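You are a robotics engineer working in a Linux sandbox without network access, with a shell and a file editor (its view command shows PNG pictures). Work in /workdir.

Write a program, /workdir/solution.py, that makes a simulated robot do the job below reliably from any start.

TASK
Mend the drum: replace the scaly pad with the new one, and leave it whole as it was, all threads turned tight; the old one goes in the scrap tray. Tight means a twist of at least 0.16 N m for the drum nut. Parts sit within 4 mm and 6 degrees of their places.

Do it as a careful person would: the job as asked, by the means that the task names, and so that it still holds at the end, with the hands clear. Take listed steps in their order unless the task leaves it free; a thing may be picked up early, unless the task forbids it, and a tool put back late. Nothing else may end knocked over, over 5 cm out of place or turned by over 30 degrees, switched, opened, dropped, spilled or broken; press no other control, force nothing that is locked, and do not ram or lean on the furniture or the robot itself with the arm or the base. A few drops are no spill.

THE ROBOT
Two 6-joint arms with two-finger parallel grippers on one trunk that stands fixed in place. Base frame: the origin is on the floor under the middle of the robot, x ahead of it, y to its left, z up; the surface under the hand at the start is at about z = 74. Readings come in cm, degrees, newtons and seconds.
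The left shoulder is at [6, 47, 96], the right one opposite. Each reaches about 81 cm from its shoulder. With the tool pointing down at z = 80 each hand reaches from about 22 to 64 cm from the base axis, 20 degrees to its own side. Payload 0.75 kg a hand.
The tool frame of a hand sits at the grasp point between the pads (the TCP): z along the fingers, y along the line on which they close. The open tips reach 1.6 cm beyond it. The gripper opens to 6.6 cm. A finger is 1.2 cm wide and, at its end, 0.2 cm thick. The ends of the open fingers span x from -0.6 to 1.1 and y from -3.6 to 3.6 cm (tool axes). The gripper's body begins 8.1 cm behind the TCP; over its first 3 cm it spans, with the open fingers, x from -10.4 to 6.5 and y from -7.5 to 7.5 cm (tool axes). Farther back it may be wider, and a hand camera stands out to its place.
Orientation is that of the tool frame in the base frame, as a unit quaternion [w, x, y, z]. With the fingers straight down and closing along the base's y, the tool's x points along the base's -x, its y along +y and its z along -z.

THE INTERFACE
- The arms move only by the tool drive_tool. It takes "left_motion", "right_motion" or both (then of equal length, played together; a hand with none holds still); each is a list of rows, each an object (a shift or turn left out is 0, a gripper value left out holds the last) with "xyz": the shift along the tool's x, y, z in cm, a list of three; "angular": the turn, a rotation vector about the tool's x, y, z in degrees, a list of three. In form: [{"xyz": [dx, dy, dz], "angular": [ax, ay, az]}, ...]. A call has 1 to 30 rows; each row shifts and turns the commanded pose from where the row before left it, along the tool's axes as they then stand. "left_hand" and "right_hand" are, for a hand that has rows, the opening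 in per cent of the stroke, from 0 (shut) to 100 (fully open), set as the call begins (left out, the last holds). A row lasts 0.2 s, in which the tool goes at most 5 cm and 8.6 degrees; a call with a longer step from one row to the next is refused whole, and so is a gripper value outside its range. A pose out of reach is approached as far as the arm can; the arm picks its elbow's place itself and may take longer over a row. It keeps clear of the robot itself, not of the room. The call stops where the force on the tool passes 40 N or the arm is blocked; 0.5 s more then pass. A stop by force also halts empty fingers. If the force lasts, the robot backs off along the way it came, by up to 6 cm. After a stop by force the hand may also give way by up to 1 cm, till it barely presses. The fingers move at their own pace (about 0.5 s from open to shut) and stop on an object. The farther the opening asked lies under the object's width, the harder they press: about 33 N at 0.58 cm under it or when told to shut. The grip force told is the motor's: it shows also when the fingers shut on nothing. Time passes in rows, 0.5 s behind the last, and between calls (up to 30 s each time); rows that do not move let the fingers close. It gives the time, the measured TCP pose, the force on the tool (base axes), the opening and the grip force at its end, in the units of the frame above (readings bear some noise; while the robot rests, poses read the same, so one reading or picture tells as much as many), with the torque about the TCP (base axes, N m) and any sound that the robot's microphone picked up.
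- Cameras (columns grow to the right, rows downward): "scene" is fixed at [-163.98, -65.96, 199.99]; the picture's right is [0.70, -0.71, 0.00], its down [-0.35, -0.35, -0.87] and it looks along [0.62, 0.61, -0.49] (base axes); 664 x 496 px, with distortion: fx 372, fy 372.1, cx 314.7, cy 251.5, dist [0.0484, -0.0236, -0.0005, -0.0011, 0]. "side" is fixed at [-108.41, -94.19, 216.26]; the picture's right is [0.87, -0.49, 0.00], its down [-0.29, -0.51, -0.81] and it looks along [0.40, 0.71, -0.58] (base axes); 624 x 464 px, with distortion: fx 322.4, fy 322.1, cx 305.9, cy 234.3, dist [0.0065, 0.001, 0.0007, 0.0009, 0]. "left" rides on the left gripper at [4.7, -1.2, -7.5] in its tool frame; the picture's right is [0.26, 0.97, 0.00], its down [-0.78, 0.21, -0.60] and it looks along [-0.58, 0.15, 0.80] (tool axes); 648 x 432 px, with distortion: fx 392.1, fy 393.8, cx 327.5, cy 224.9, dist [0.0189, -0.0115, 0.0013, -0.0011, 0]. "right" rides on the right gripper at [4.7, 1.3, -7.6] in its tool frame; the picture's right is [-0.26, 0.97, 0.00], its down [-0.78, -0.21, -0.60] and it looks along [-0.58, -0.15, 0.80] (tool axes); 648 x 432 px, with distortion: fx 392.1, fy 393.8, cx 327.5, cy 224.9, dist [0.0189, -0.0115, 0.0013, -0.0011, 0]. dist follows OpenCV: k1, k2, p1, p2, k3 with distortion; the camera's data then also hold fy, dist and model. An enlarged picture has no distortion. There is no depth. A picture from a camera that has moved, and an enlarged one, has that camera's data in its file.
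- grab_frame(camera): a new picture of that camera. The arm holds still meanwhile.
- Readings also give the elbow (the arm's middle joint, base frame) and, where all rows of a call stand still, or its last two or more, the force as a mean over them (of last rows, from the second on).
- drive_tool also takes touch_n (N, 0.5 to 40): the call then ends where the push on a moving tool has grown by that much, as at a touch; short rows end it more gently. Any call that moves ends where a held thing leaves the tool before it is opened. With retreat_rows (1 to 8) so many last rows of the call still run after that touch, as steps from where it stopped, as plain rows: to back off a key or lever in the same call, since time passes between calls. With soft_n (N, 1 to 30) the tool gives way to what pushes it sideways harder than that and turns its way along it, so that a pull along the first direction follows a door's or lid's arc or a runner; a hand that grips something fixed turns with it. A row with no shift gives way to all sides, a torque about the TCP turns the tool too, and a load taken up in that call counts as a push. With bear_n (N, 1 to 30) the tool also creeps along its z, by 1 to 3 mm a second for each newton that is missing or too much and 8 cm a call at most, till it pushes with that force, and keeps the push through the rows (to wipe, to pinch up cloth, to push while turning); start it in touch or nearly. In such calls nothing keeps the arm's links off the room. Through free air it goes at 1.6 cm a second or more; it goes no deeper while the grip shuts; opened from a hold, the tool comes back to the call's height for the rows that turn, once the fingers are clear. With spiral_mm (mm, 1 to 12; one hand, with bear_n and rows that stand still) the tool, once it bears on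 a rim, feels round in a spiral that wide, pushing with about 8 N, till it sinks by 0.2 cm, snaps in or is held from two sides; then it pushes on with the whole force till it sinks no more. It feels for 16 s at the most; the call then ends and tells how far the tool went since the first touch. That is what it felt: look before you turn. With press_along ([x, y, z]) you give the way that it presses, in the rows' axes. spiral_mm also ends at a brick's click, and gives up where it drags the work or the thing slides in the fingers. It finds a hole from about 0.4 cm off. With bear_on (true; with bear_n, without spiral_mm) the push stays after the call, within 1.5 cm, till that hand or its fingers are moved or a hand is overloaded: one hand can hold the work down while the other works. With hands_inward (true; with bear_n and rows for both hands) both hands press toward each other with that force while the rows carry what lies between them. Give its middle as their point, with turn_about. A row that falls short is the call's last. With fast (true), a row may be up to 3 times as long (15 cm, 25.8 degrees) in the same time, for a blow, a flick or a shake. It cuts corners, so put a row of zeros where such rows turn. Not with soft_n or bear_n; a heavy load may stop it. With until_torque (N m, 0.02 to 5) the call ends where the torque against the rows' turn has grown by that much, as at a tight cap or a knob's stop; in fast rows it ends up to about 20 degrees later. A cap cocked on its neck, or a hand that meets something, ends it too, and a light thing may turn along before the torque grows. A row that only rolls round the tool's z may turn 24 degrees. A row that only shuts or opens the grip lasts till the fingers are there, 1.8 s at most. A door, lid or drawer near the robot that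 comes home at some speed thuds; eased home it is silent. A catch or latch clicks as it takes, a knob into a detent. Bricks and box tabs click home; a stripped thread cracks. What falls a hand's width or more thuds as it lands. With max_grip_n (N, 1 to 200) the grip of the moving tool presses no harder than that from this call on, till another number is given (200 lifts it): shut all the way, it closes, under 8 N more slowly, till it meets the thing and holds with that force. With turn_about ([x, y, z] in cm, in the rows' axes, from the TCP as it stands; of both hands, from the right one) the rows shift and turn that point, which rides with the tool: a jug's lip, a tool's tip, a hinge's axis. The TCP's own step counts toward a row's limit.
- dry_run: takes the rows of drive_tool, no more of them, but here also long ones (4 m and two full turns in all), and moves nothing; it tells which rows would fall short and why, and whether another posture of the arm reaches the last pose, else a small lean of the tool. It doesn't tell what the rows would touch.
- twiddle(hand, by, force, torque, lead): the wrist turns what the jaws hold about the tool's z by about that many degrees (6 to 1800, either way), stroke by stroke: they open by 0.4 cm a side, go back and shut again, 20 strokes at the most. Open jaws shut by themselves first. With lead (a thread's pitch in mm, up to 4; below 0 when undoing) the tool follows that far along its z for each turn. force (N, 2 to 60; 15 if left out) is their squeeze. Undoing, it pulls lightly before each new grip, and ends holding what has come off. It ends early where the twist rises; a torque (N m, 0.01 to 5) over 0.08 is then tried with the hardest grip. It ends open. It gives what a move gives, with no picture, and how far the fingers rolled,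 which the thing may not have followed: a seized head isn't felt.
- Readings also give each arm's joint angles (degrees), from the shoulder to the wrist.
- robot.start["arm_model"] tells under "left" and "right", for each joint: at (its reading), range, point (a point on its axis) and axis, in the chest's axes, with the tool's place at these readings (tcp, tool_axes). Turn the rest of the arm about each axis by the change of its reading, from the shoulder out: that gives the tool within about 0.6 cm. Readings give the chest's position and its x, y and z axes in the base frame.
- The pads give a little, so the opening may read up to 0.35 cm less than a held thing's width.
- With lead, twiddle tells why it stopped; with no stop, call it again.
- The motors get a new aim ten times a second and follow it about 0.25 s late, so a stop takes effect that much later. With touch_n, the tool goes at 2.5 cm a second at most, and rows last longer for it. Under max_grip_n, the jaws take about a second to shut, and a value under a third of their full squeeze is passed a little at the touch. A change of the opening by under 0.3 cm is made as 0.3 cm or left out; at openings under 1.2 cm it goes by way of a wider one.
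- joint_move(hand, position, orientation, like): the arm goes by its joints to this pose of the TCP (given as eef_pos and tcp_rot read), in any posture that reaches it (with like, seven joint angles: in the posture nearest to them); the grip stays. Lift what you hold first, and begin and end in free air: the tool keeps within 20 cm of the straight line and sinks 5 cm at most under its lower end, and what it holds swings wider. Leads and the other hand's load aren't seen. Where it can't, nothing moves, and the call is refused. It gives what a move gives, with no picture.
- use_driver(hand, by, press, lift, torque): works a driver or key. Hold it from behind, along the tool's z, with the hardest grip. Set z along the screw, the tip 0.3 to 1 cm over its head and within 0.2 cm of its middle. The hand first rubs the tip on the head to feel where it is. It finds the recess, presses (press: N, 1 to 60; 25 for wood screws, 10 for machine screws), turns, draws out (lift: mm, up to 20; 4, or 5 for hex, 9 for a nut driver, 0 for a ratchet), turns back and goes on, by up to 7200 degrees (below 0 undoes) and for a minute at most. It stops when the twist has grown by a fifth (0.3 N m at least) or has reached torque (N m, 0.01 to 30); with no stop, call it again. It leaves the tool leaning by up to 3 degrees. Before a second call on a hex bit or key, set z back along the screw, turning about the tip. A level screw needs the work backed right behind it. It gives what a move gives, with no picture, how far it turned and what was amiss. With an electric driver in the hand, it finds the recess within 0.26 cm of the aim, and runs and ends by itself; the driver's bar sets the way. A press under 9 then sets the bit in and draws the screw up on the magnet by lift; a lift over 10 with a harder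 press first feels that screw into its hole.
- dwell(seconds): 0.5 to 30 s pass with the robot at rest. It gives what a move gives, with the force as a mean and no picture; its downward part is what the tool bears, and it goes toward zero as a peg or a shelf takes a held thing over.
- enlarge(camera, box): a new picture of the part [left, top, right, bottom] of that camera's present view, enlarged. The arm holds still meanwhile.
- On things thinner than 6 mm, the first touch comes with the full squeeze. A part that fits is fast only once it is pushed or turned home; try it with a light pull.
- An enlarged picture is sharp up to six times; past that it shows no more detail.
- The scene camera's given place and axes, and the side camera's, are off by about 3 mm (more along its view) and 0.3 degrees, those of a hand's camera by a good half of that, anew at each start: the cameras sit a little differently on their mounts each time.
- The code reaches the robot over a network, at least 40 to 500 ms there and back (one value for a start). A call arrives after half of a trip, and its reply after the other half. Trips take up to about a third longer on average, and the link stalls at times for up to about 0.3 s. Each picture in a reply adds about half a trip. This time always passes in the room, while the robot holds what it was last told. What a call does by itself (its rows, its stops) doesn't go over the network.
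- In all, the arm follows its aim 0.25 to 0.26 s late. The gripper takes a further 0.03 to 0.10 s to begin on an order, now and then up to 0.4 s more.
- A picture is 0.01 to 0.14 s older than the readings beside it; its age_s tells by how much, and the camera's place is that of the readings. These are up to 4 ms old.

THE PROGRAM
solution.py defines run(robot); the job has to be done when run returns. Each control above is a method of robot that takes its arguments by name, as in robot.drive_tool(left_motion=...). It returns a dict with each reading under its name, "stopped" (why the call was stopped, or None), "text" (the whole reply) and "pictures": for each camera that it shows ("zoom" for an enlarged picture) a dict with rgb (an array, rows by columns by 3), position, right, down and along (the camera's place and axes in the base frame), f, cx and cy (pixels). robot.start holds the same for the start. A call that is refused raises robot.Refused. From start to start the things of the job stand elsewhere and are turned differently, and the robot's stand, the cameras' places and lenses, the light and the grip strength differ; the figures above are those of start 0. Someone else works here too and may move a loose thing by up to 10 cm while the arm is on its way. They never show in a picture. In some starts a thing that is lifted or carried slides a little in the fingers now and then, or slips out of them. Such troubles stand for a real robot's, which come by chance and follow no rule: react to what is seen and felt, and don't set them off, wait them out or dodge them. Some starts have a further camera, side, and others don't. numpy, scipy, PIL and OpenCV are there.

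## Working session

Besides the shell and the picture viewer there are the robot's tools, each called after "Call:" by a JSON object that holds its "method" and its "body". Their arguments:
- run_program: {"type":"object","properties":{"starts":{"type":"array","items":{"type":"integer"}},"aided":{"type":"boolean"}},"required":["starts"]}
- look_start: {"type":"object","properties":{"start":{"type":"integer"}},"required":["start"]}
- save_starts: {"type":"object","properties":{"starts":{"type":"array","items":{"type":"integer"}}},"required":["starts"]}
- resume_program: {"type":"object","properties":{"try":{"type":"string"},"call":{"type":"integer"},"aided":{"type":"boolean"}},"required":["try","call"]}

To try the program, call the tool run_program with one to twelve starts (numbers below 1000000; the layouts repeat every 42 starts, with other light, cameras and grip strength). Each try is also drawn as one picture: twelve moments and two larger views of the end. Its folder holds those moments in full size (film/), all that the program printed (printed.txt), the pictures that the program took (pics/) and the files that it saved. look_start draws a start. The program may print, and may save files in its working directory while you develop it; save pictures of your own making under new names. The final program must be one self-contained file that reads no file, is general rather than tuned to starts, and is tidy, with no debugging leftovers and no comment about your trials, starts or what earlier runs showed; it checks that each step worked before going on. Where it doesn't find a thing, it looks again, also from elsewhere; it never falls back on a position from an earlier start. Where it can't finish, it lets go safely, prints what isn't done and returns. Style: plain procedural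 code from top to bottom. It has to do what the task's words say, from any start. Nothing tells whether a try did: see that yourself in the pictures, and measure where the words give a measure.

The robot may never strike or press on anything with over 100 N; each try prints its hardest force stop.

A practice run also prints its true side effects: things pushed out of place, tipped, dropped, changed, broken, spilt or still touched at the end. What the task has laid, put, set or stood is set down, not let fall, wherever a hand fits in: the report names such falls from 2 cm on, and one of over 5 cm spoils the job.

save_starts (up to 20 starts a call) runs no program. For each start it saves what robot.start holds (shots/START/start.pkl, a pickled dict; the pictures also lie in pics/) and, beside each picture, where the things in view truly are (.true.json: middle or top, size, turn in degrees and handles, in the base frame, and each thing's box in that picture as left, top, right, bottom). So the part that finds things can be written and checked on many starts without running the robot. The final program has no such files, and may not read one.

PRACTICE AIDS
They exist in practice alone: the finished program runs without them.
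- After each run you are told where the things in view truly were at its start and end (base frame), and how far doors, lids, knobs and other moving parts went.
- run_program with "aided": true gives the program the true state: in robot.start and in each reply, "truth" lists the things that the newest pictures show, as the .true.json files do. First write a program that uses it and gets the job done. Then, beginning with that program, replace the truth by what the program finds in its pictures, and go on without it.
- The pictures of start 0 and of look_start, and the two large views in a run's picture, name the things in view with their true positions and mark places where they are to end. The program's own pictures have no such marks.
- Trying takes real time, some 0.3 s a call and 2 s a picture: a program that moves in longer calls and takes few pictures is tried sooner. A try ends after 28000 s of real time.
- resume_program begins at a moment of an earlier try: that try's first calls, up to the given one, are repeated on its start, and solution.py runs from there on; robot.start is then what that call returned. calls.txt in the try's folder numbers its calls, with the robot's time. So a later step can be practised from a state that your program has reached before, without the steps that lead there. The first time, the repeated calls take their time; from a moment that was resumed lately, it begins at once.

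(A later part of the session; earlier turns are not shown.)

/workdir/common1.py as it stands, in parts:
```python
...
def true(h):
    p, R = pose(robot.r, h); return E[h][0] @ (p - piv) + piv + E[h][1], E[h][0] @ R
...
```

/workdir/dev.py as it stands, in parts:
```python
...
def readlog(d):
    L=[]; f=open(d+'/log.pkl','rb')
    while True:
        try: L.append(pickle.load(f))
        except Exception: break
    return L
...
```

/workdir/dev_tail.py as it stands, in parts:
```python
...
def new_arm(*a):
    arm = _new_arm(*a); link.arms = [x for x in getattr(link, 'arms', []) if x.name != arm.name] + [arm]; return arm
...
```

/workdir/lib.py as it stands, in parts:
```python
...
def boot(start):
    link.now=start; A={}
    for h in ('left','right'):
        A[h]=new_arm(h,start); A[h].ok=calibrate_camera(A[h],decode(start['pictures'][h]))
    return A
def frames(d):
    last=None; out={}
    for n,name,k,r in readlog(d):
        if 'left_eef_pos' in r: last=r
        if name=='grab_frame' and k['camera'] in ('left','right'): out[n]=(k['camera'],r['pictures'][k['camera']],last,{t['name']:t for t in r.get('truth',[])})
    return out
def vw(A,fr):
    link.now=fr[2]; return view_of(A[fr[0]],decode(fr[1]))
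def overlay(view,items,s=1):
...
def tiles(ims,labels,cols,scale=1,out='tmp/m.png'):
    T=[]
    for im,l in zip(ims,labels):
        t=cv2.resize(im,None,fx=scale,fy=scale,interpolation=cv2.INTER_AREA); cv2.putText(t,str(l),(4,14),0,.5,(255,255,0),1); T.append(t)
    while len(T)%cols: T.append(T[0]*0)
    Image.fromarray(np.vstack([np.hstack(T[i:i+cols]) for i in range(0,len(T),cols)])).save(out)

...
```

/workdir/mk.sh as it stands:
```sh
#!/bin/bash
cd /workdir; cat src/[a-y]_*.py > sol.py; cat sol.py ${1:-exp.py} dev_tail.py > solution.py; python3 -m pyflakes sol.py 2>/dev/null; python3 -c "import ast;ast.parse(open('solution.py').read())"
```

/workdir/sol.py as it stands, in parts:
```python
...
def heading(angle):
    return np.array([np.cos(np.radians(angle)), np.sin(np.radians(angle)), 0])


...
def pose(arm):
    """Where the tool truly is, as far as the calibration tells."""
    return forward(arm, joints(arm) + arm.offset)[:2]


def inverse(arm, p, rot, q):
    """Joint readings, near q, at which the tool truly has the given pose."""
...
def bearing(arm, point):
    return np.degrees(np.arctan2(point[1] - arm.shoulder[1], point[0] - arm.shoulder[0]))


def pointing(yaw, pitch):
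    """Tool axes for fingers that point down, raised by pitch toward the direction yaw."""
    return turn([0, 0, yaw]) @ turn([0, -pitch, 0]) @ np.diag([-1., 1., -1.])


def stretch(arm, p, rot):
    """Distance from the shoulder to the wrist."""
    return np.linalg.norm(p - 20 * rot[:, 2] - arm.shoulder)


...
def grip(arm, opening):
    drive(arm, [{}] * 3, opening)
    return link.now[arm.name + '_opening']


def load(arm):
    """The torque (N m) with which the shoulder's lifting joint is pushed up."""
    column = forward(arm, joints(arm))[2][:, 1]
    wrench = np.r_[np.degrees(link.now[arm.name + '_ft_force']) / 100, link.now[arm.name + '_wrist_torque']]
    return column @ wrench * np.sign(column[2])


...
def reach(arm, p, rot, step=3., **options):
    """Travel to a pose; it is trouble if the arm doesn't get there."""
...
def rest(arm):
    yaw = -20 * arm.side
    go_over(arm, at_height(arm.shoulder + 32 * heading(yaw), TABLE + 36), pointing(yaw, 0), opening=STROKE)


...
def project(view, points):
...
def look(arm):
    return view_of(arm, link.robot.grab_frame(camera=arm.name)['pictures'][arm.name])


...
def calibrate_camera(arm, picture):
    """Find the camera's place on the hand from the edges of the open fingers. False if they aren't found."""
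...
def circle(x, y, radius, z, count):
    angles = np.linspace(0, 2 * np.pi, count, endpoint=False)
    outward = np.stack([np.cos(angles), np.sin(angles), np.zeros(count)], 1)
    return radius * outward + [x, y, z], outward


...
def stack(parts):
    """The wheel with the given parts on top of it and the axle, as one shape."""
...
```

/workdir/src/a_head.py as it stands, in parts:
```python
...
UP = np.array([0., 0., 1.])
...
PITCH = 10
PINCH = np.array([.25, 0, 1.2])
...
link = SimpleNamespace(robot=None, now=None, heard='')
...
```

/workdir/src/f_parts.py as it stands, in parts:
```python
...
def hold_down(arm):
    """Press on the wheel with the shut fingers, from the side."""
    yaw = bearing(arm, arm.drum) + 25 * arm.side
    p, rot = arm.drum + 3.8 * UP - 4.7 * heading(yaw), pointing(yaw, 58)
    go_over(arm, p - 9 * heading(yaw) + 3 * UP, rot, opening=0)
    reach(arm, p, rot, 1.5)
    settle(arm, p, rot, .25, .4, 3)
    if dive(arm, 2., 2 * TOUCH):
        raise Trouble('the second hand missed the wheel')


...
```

```bash
cd /workdir; grep -A200 "> choose_places" runs/026_start0/notes.txt | cut -c1-230;  grep -A200 "> pull_bush" runs/026_start3/notes.txt | cut -c1-230; cat runs/026_start0/calls.txt | tail -28 | cut -c1-200
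```

```text
  26   47.2 > choose_places [right,[end wheel,drum nut,thrust collar,axle bush],[49.26 25.07 75.28]]
  27   49.8  travel [right,[ 33.49 -58.23 104.15],M,3.00] -> True (1) miss [ 0.07 -0.24 -0.13] [ 0.5  0.4 -0.1]
  29   52.5  travel [right,[ 35.68 -46.08 104.15],M,3.00] -> True (1) miss [ 0.15  0.16 -0.01] [-0.5  0.  -0.1]
  30   52.5 choose_places  -> None (4) 
  30   52.5 > pull_bush [right,left]
  30   52.5  > see_drum [right,[thrust collar,drum nut,axle bush]]
  31   56.9   travel [right,[ 41.52  -5.58 100.6 ],M,3.00] -> True (1) miss [-0.17 -0.11 -0.69] [-1.4 -0.2  0.3]
  32   56.9   locate [_,end wheel,[41.52 -5.58 88.6 ],2.50,[1,1,0.50,2,2,10],_] -> <[41.39 -5.63 88.58] t[0.2 0. ] seen 0.68 sup 0.89> (0) end wheel [41.5, -6.0, 90.0] t0
  32   56.9  see_drum  -> [_,<[41.39 -5.63 88.58] t[0.2 0. ] seen 0.68 sup 0.89>] (2) 
  32   56.9  > hold_down [left]
  33   61.0   travel [left,[ 29.78   1.47 102.  ],M,3.00] -> True (1) miss [-0.01 -0.06 -0.73] [ 1.1 -0.1 -0. ]
  34   62.9   travel [left,[29.78  1.47 95.45],M,3.00] -> True (1) miss [ 0.35 -0.02  0.09] [ 0.1 -0.2  0.1]
  35   65.5   travel [left,[37.5  -3.16 92.45],M,1.50] -> True (1) miss [-0.13 -0.26 -0.06] [-0.1  0.1  0.1]
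  36   67.0   settle [left,[37.5  -3.16 92.45],M,0.25,0.40,3] -> True (1) miss [ 0.01  0.02 -0.17] [ 0.5  0.3 -0.1]
  46   80.6   dive [left,2.00,4.40] -> False (10) [37.79 -2.91 91.61] load 4.5
  46   80.6  hold_down  -> None (14) 
  46   80.6  > pinch [right,axle bush,[41.39 -5.63 94.03]]
  47   81.9   travel [right,[41.41 -5.6  97.76],M,1.50] -> True (1) miss [ 0.33 -0.77  0.39] [ 0.3  0.3 -1.5]
  50   87.1   settle [right,[41.41 -5.6  97.76],M,0.20,0.50,3] -> False (3) miss [ 0.48 -0.56 -0.29] [-0.6 -0.2 -0.9]
  58   99.7   settle [right,[41.41 -5.6  96.26],M,0.08,0.12,8] -> False (8) miss [ 0.18 -0.15 -0.12] [ 0.  -0.1 -0.2]
  59   99.7    !! ['heard: pop']
  59  101.5   grip [right,0] -> 1.56 (1) 
  59  101.5  pinch  -> None (13) 
  69  115.2  > lift_off [right]
  69  115.2   > slide [right,[41.4  -5.84 98.51],M]
  70  115.2     !! ['stopped in row 3 (left hand): the force on the tool passed its limit at 40 N (the readings are from after the stop) (hand on the other arm); the commanded pose is now the']
  70  117.2    travel [right,[41.4  -5.84 98.51],M,0.70] -> False (1) miss [-2.87  2.6   2.29] [ 2.4 -0.9  3.4]
  72  122.6    settle [right,[41.4  -5.84 98.51],M,0.15,0.50,2] -> False (2) miss [-0.64  0.39  0.83] [ 0.8 -0.1  1.2]
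  72  122.6   slide  -> False (3) 
  72  122.6  x lift_off Trouble('the axle bush sticks on the axle')
  72  122.6 x pull_bush Trouble('the axle bush sticks on the axle')
  30   50.2 > pull_bush [left,right]
  30   50.2  > see_drum [left,[thrust collar,drum nut,axle bush]]
  31   55.5   travel [left,[ 42.05   4.48 100.64],M,3.00] -> True (1) miss [ 0.13  0.   -0.78] [ 1.7 -0.1 -0.3]
  32   55.5   locate [_,end wheel,[42.05  4.48 88.64],2.50,[1,1,0.50,2,2,10],_] -> <[41.88  4.52 88.62] t[ 0. -0.] seen 0.69 sup 0.80> (0) end wheel [41.5, 4.0, 90.0] t0
  32   55.5  see_drum  -> [_,<[41.88  4.52 88.62] t[ 0. -0.] seen 0.69 sup 0.80>] (2) 
  32   55.5  > hold_down [right]
  33   60.1   travel [right,[ 30.1   -2.46 102.  ],M,3.00] -> True (1) miss [ 0.28  0.2  -0.57] [-0.8 -0.3  0.2]
  34   61.6   travel [right,[30.1  -2.46 95.38],M,3.00] -> True (1) miss [ 0.09 -0.03 -0.01] [-0.1 -0.1 -0.1]
  35   63.9   travel [right,[37.9   2.04 92.38],M,1.50] -> True (1) miss [ 0.01 -0.06  0.05] [-0.1  0.1 -0.1]
  35   63.9   settle [right,[37.9   2.04 92.38],M,0.25,0.40,3] -> True (0) miss [ 0.01 -0.06  0.05] [-0.1  0.1 -0.1]
  43   74.8   dive [right,2.00,4.40] -> False (8) [38.26  2.3  91.56] load 4.7
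  43   74.8  hold_down  -> None (11) 
  43   74.8  > pinch [left,axle bush,[41.88  4.52 94.07]]
  44   76.2   travel [left,[41.9   4.49 97.79],M,1.50] -> True (1) miss [0.55 0.6  0.59] [-0.3 -0.3  1.4]
  47   81.5   settle [left,[41.9   4.49 97.79],M,0.20,0.50,3] -> False (3) miss [ 0.5   0.46 -0.06] [ 0.2 -0.2  0.3]
  55   94.6   settle [left,[41.9   4.49 96.29],M,0.08,0.12,8] -> False (8) miss [-0.05  0.06 -0.55] [0.2 0.4 0.1]
  56   96.4   grip [left,0] -> 1.56 (1) 
  56   96.4  pinch  -> None (13) 
  60  100.5  !! ['heard: pop']
  60  101.8  > lift_off [left]
  60  101.8   > slide [left,[41.67  4.59 98.07],M]
  61  103.2    travel [left,[41.67  4.59 97.16],M,0.70] -> True (1) miss [-0.01  0.1  -0.22] [ 0.3 -0.2 -0.2]
  61  103.2    settle [left,[41.67  4.59 97.16],M,0.15,0.50,2] -> True (0) miss [-0.01  0.1  -0.22] [ 0.3 -0.2 -0.2]
  62  104.7    travel [left,[41.67  4.59 98.07],M,0.70] -> True (1) miss [-0.49 -0.69  0.98] [-1.6  0.1  0.1]
  64  108.4    settle [left,[41.67  4.59 98.07],M,0.15,0.50,2] -> False (2) miss [-0.28 -0.36 -0.15] [ 0.   0.5 -0.4]
  64  108.4   slide  -> False (4) 
  64  108.4  x lift_off Trouble('the axle bush sticks on the axle')
  64  108.4 x pull_bush Trouble('the axle bush sticks on the axle')
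45 79.2 s drive_tool
46 80.6 s drive_tool
47 81.9 s drive_tool
48 83.7 s drive_tool
49 85.4 s drive_tool
50 87.1 s drive_tool
51 89.1 s drive_tool
52 90.8 s drive_tool
53 92.3 s drive_tool
54 93.7 s drive_tool
55 95.3 s drive_tool
56 96.8 s drive_tool
57 98.3 s drive_tool
58 99.7 s drive_tool
59 101.5 s drive_tool
60 102.8 s drive_tool
61 104.2 s drive_tool
62 105.8 s drive_tool
63 107.2 s drive_tool
64 108.5 s drive_tool
65 109.8 s drive_tool
66 111.2 s drive_tool
67 112.5 s drive_tool
68 113.9 s drive_tool
69 115.2 s drive_tool
70 117.2 s drive_tool
71 120.0 s drive_tool
72 122.6 s drive_tool
```

View /workdir/runs/026_start0/film.png

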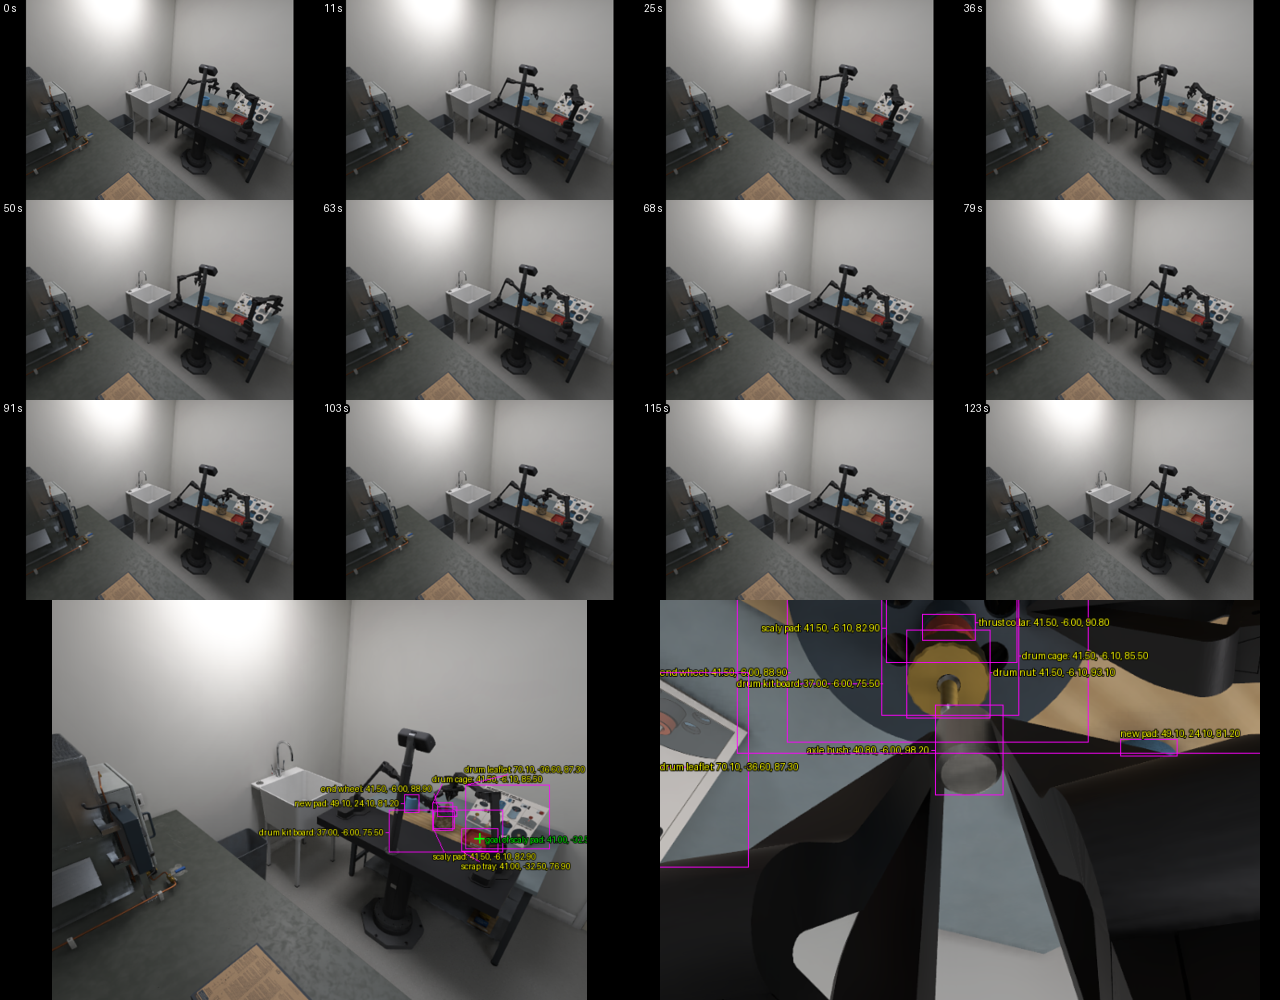

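```bash
cd /workdir; cat > exp2.py <<'E'
TRACE_ENTER = []
def experiment(robot):
    left, right = new_arm('left', robot.start), new_arm('right', robot.start)
    for arm in (left, right): calibrate_camera(arm, robot.start['pictures'][arm.name])
    P = np.array([40, -12, 104.])
    rest(left)
    reach(right, P, pointing(0, 0))
    rot = pointing(-75, 62); ray = left.eye_axes @ [0, -.2, .98]
    reach(left, P + 8 * UP - rot @ (38 * ray + left.eye), rot)
    for yaw in (15, 105):
        reach(right, P, pointing(yaw, 0))
        for o in (6.6, 0):
            grip(right, o); look(left)
E
./mk.sh exp2.py
```

```text
(no output)
```

Call:
{"method": "run_program", "body": {"starts": [1]}}

```text
start 1: the program ran to its end; ended at 20 s after 13 calls; force stops 0; side effects: none; picture: runs/027_start1/film.png
truly, at the start (base frame, cm): new pad middle [35.4, 11.8, 81.2], turned -90.0 degrees; end wheel middle [36.5, -6.0, 90.0], turned -90.0 degrees; thrust collar middle [36.5, -6.0, 91.9], turned -90.0 degrees; drum nut middle [36.5, -6.0, 93.1], turned -90.0 degrees; axle bush middle [36.5, -6.0, 95.0], turned -90.0 degrees; scaly pad middle [36.5, -6.0, 83.4], turned -90.0 degrees; scrap top [36.0, -32.5, 75.6], turned -90.0 degrees; drum cage middle [36.5, -6.0, 85.5], turned -90.0 degrees; drum kit board middle [32.0, -6.0, 75.5], turned -90.0 degrees; scrap tray middle [36.0, -32.5, 76.9], turned -90.0 degrees
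truly, at the end (base frame, cm): new pad middle [35.4, 11.8, 81.2], turned -90.0 degrees; end wheel middle [36.5, -6.0, 90.0], turned -90.0 degrees; thrust collar middle [36.5, -6.0, 91.9], turned -90.0 degrees; scaly pad middle [36.5, -6.0, 83.4], turned -90.0 degrees; scrap top [36.0, -32.5, 75.6], turned -90.0 degrees; drum cage middle [36.5, -6.0, 85.5], turned -90.0 degrees; drum kit board middle [32.0, -6.0, 75.5], turned -90.0 degrees; scrap tray middle [36.0, -32.5, 76.9], turned -90.0 degrees; drum leaflet middle [66.0, -37.0, 87.3], turned -74.0 degrees
calls 13 clock 19.5 cpu 0
```

```bash
cd /workdir; cat > t7.py <<'E'
from lib import *
d='runs/027_start1'; L=readlog(d); F=frames(d); A=boot(L[0][3]); ims=[];lab=[]
for i,n in enumerate(F):
    v=vw(A,F[n]); im=overlay(v,[],1.2); p,R=pose(A['right']); ax=0 if i<2 else 1
    for a in range(-12,13,2):
        for z in range(-22,3,2):
            q=np.array([0,0,z],float); q[ax]=a; u=project(v,p+R@q)*1.2
            cv2.circle(im,(int(u[0]),int(u[1])),2 if a%10==0 or z%10==0 else 1,(255,255,0) if a==0 or z==0 else (0,255,0),-1)
    ims.append(im); lab.append(n)
tiles(ims,lab,2,1)
E
python3 t7.py
```

```text
(no output)
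```

View /workdir/tmp/m.png

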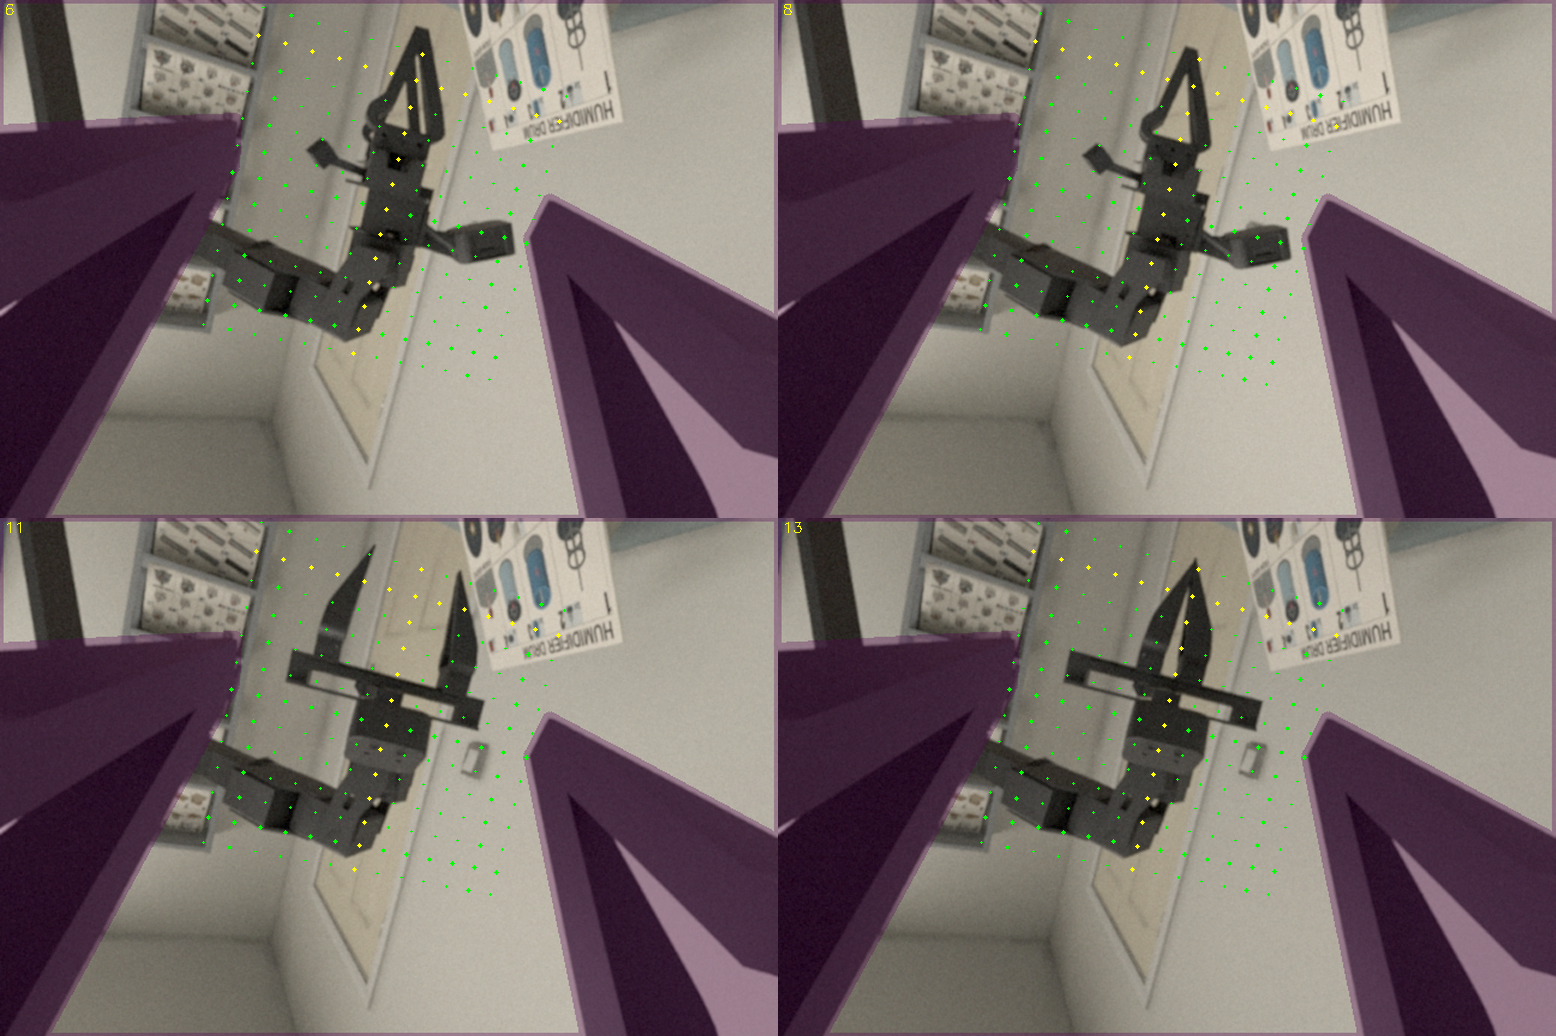

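```bash
cd /workdir; cat > t8.py <<'E'
from lib import *
for s,h in ((0,'left'),(3,'right')):
    L=readlog('runs/026_start%d'%s); A=boot(L[0][3]); out=[]
    for n,name,k,r in L:
        if n>=34 and 'left_eef_pos' in r:
            link.now=r; o='left' if h=='right' else 'right'; out.append('%d:%.2f/%.1f|%.1f/%.1f'%(n,r[h+'_eef_pos'][2],load(A[h]),r[o+'_eef_pos'][2],load(A[o])))
    print(' '.join(out))
from scipy.spatial import cKDTree
def box(x0,x1,y0,y1,z0,z1,d=.7):
    g=[np.linspace(a,b,int(abs(b-a)/d)+2) for a,b in ((x0,x1),(y0,y1),(z0,z1))]; P=np.stack(np.meshgrid(*g),-1).reshape(-1,3)
    return P[(np.isin(P[:,0],(x0,x1))|np.isin(P[:,1],(y0,y1))|np.isin(P[:,2],(z0,z1)))]
def hand(o):
    P=[box(-2,2,-7.5,7.5,-10.3,-8.1),box(2,6.5,-2.5,2.5,-9.5,-6.5),box(-10.4,-2,-3,3,-14,-10),box(-3,3,-3,3,-22,-9),box(-2.9,2.9,-o/2-2.3,o/2+2.3,-8,-4.5),box(-2,2,-o/2-2,o/2+2,-4.5,-2)]
    return np.vstack(P)
lay={}
for s in range(40):
    T={t['name']:t for f in glob.glob('shots/%d/pics/*.true.json'%s) for t in json.load(open(f))['things']}
    lay[s]=(np.array(T['drum cage']['centre']),np.array(T['new pad']['centre']))
print(sorted(set(tuple(c[:2]) for c,_ in lay.values())))
print(np.round([p[:2]-c[:2] for c,p in lay.values()]).tolist())
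W,H=hand(3.6),hand(0); res=[]
for ws in (-30,-15,0,15,30):
  for hs in (-30,-15,0,15,25,35):
    for hp in (58,64,70):
      m=[9,9,9,99,0]
      for c in sorted(set(tuple(c[:2]) for c,_ in lay.values())):
        c3=np.array([*c,0]); wk,hl=sorted(A.values(),key=lambda a:np.linalg.norm((c3-a.shoulder)[:2]))
        Rw=pointing(bearing(wk,c3)+ws*wk.side,PITCH); yaw=bearing(hl,c3)+hs*hl.side; Rh=pointing(yaw,hp)
        ph=c3+[0,0,91.2]-5*heading(yaw); Ph=ph+H@Rh.T; tr=cKDTree(Ph)
        for z in (95.05,98.5):
            pw=c3+z*UP-Rw@PINCH; m[0]=min(m[0],tr.query(pw+W@Rw.T)[0].min())
        m[4]=max(m[4],stretch(wk,pw,Rw))
        for cc,p in lay.values():
            if tuple(cc[:2])==c: m[1]=min(m[1],np.maximum(np.hypot(*(Ph-p)[:,:2].T)-6.2,Ph[:,2]-87.2-1).min())
        m[2]=min(m[2],np.maximum(Ph[:,0]-19.5,Ph[:,2]-90).min())
        q=inverse(hl,ph,Rh,np.array([yaw,30,60,20*np.sign(hs)*hl.side,30,0.])*1.); m[3]=min(m[3],abs(q[4]))
      res.append((min(m[:3]),ws,hs,hp,np.round(m,1)))
for r in sorted(res,key=lambda r:-r[0])[:14]: print(r[1:])
print([r[1:] for r in res if r[1]==0 and r[2]==25])
E
python3 t8.py
```

```text
34:94.65/0.8|100.0/-0.1 35:91.60/0.1|100.0/-0.1 36:91.50/-1.7|100.1/-0.5 37:91.43/-0.8|100.1/-0.0 38:91.39/0.2|100.1/0.3 39:91.42/0.2|100.1/0.1 40:91.41/0.5|100.1/-0.0 41:91.33/0.8|100.0/-0.0 42:91.10/0.9|100.0/-0.1 43:90.81/1.5|100.0/0.2 44:90.80/2.0|100.0/-0.5 45:90.82/3.5|100.0/0.1 46:90.82/4.5|100.0/0.6 47:90.44/5.2|98.2/0.9 48:90.27/1.5|98.1/0.0 49:90.35/5.0|97.2/2.5 50:90.79/5.2|97.5/-0.7 51:90.28/2.8|96.9/1.3 52:90.05/1.7|96.3/1.5 53:90.10/4.6|96.3/4.9 54:90.10/2.5|96.4/0.9 55:90.11/4.8|96.3/4.6 56:89.99/4.9|96.3/6.1 57:89.88/5.0|96.2/5.1 58:89.92/4.9|96.2/5.1 59:89.86/1.2|96.2/0.8 60:90.05/6.2|96.3/4.0 61:90.27/3.6|96.5/-1.2 62:90.32/6.0|96.6/2.6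 63:90.34/3.8|96.7/-1.1 64:90.45/6.7|96.8/0.3 65:90.51/6.6|96.8/-1.7 66:90.61/4.5|97.0/-2.6 67:90.66/6.7|97.0/-3.0 68:90.74/6.1|97.1/-4.4 69:90.82/6.1|97.3/-5.1 70:90.76/0.9|100.8/-0.2 71:90.32/-4.0|100.0/5.0 72:89.74/-5.1|99.4/9.5
34:95.43/0.7|99.8/-1.0 35:92.46/0.6|99.8/-0.1 36:92.18/0.3|99.8/0.2 37:91.93/0.3|99.8/-0.0 38:91.62/0.7|99.8/0.1 39:91.63/1.4|99.7/0.3 40:91.63/2.6|99.7/0.1 41:91.62/3.0|99.7/-0.0 42:91.61/4.1|99.7/-0.6 43:91.61/4.7|99.7/0.2 44:91.44/4.1|98.3/2.6 45:91.27/5.9|97.5/1.1 46:91.60/6.8|97.4/0.3 47:91.58/6.2|97.6/-1.6 48:91.34/3.3|97.3/-0.2 49:90.93/4.5|96.1/5.6 50:91.20/3.6|96.5/-2.0 51:90.83/3.0|96.0/1.8 52:91.14/5.6|96.5/1.7 53:90.96/4.0|96.2/2.7 54:90.59/4.1|95.4/6.4 55:91.21/6.4|95.6/1.0 56:91.22/6.1|95.7/-0.4 57:91.18/4.2|95.7/0.3 58:91.23/3.3|95.7/-2.7 59:91.30/3.8|95.7/-2.3 60:91.55/6.8|96.1/-3.0 61:91.69/3.9|96.8/-4.7 62:91.18/2.3|98.9/-1.2 63:90.67/3.9|99.2/5.3 64:90.20/3.4|97.8/9.3
[(np.float64(36.5), np.float64(-6.0)), (np.float64(36.5), np.float64(-1.0)), (np.float64(36.5), np.float64(4.0)), (np.float64(36.5), np.float64(9.0)), (np.float64(41.5), np.float64(-6.0)), (np.float64(41.5), np.float64(4.0)), (np.float64(46.5), np.float64(9.0))]
[[8.0, 30.0], [-1.0, 18.0], [-5.0, 19.0], [0.0, 17.0], [2.0, 28.0], [1.0, 21.0], [8.0, 27.0], [-6.0, 18.0], [6.0, 34.0], [5.0, 27.0], [-3.0, 18.0], [2.0, 21.0], [3.0, 19.0], [6.0, 29.0], [8.0, 25.0], [-0.0, 35.0], [2.0, 18.0], [2.0, 34.0], [1.0, 16.0], [-5.0, 20.0], [9.0, 19.0], [5.0, 19.0], [4.0, 32.0], [-5.0, 32.0], [-5.0, 20.0], [7.0, 16.0], [0.0, 17.0], [-6.0, 28.0], [-0.0, 31.0], [4.0, 33.0], [-1.0, 18.0], [2.0, 29.0], [5.0, 18.0], [-0.0, 21.0], [7.0, 25.0], [-3.0, 28.0], [0.0, 31.0], [10.0, 25.0], [0.0, 20.0], [1.0, 19.0]]
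(-30, 25, 70, array([ 3.4,  3.6,  2. , 22.5, 57.8]))
(-15, 25, 70, array([ 3.2,  3.6,  2. , 22.5, 57.4]))
(0, 25, 70, array([ 2.7,  3.6,  2. , 22.5, 57.3]))
(15, 25, 70, array([ 2.6,  3.6,  2. , 22.5, 57.4]))
(30, 25, 70, array([ 2.6,  3.6,  2. , 22.5, 57.8]))
(-30, 25, 64, array([ 2. ,  4.1,  1.8, 12.3, 57.8]))
(-15, 25, 64, array([ 1.8,  4.1,  1.8, 12.3, 57.4]))
(-30, 15, 70, array([ 3.7,  1.4,  2.1, 23.9, 57.8]))
(-15, 15, 70, array([ 3.3,  1.4,  2.1, 23.9, 57.4]))
(0, 15, 70, array([ 3. ,  1.4,  2.1, 23.9, 57.3]))
(15, 15, 70, array([ 2.6,  1.4,  2.1, 23.9, 57.4]))
(30, 15, 70, array([ 2.6,  1.4,  2.1, 23.9, 57.8]))
(-30, 15, 64, array([ 2.3,  1.3,  3. , 13.9, 57.8]))
(-15, 15, 64, array([ 1.9,  1.3,  3. , 13.9, 57.4]))
[(0, 25, 58, array([ 0.2,  4.1,  1.8,  7.1, 57.3])), (0, 25, 64, array([ 1.2,  4.1,  1.8, 12.3, 57.3])), (0, 25, 70, array([ 2.7,  3.6,  2. , 22.5, 57.3]))]
```

```bash
cd /workdir; sed -i 's/p, rot = arm.drum + 3.8 \* UP - 4.7 \* heading(yaw), pointing(yaw, 58)/p, rot = arm.drum + 3.5 * UP - 4.9 * heading(yaw), pointing(yaw, 69)/' src/f_parts.py; ./mk.sh
```

```text
(no output)
```

Call:
{"method": "run_program", "body": {"starts": [0,3], "aided": true}}

```text
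start 0: the program ran to its end; ended at 519 s after 297 calls; force stops 0; side effects: dr pad old is still touched; picture: runs/028_start0/film.png
truly, at the start (base frame, cm): new pad middle [49.1, 24.1, 81.2], turned -151.0 degrees; end wheel middle [41.5, -6.0, 90.0], turned -90.0 degrees; scaly pad middle [41.5, -6.0, 83.4], turned -90.0 degrees; scrap top [41.0, -32.5, 75.6], turned -90.0 degrees; drum cage middle [41.5, -6.0, 85.5], turned -90.0 degrees; drum kit board middle [37.0, -6.0, 75.5], turned -90.0 degrees; scrap tray middle [41.0, -32.5, 76.9], turned -90.0 degrees
truly, at the end (base frame, cm): new pad middle [49.1, 24.1, 81.2], turned -152.0 degrees; end wheel middle [44.7, -59.4, 75.4], turned -155.0 degrees; drum nut middle [32.8, -65.1, 74.7], turned 0.0 degrees; scaly pad middle [41.4, -5.7, 94.3], turned -87.0 degrees; scrap top [41.0, -32.5, 75.6], turned -90.0 degrees; drum cage middle [41.5, -6.0, 85.5], turned -90.0 degrees; drum kit board middle [37.0, -6.0, 75.5], turned -90.0 degrees; scrap tray middle [41.0, -32.5, 76.9], turned -90.0 degrees; drum leaflet middle [70.1, -36.6, 87.3], turned -104.0 degrees
Not done: a part slipped out of the fingers
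calls 297 clock 518.5 cpu 7

start 3: the program ran to its end; ended at 374 s after 226 calls; force stops 0; side effects: none; picture: runs/028_start3/film.png
truly, at the start (base frame, cm): new pad middle [41.5, 21.0, 81.2], turned -139.0 degrees; end wheel middle [41.5, 4.0, 90.0], turned -90.0 degrees; thrust collar middle [41.5, 4.0, 91.9], turned -90.0 degrees; drum nut middle [41.5, 4.0, 93.1], turned -90.0 degrees; axle bush middle [41.5, 4.0, 95.0], turned -90.0 degrees; scaly pad middle [41.5, 4.0, 83.4], turned -90.0 degrees; scrap top [41.0, -22.5, 75.6], turned -90.0 degrees; drum cage middle [41.5, 4.0, 85.5], turned -90.0 degrees; drum kit board middle [37.0, 4.0, 75.5], turned -90.0 degrees; scrap tray middle [41.0, -22.5, 76.9], turned -90.0 degrees
truly, at the end (base frame, cm): new pad middle [41.5, 21.0, 81.2], turned -139.0 degrees; end wheel middle [41.5, 4.0, 90.0], turned -87.0 degrees; thrust collar middle [41.5, 4.0, 91.9], turned -87.0 degrees; drum nut middle [41.5, 4.0, 93.5], turned 147.0 degrees; scaly pad middle [41.4, 4.0, 83.4], turned -88.0 degrees; scrap top [41.0, -22.5, 75.6], turned -90.0 degrees; drum cage middle [41.5, 4.0, 85.5], turned -87.0 degrees; drum kit board middle [37.0, 4.0, 75.5], turned -90.0 degrees; scrap tray middle [41.0, -22.5, 76.9], turned -90.0 degrees; drum leaflet middle [71.3, -21.0, 87.3], turned -106.0 degrees
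Not done: the nut does not come up the thread
calls 226 clock 372.9 cpu 5
```

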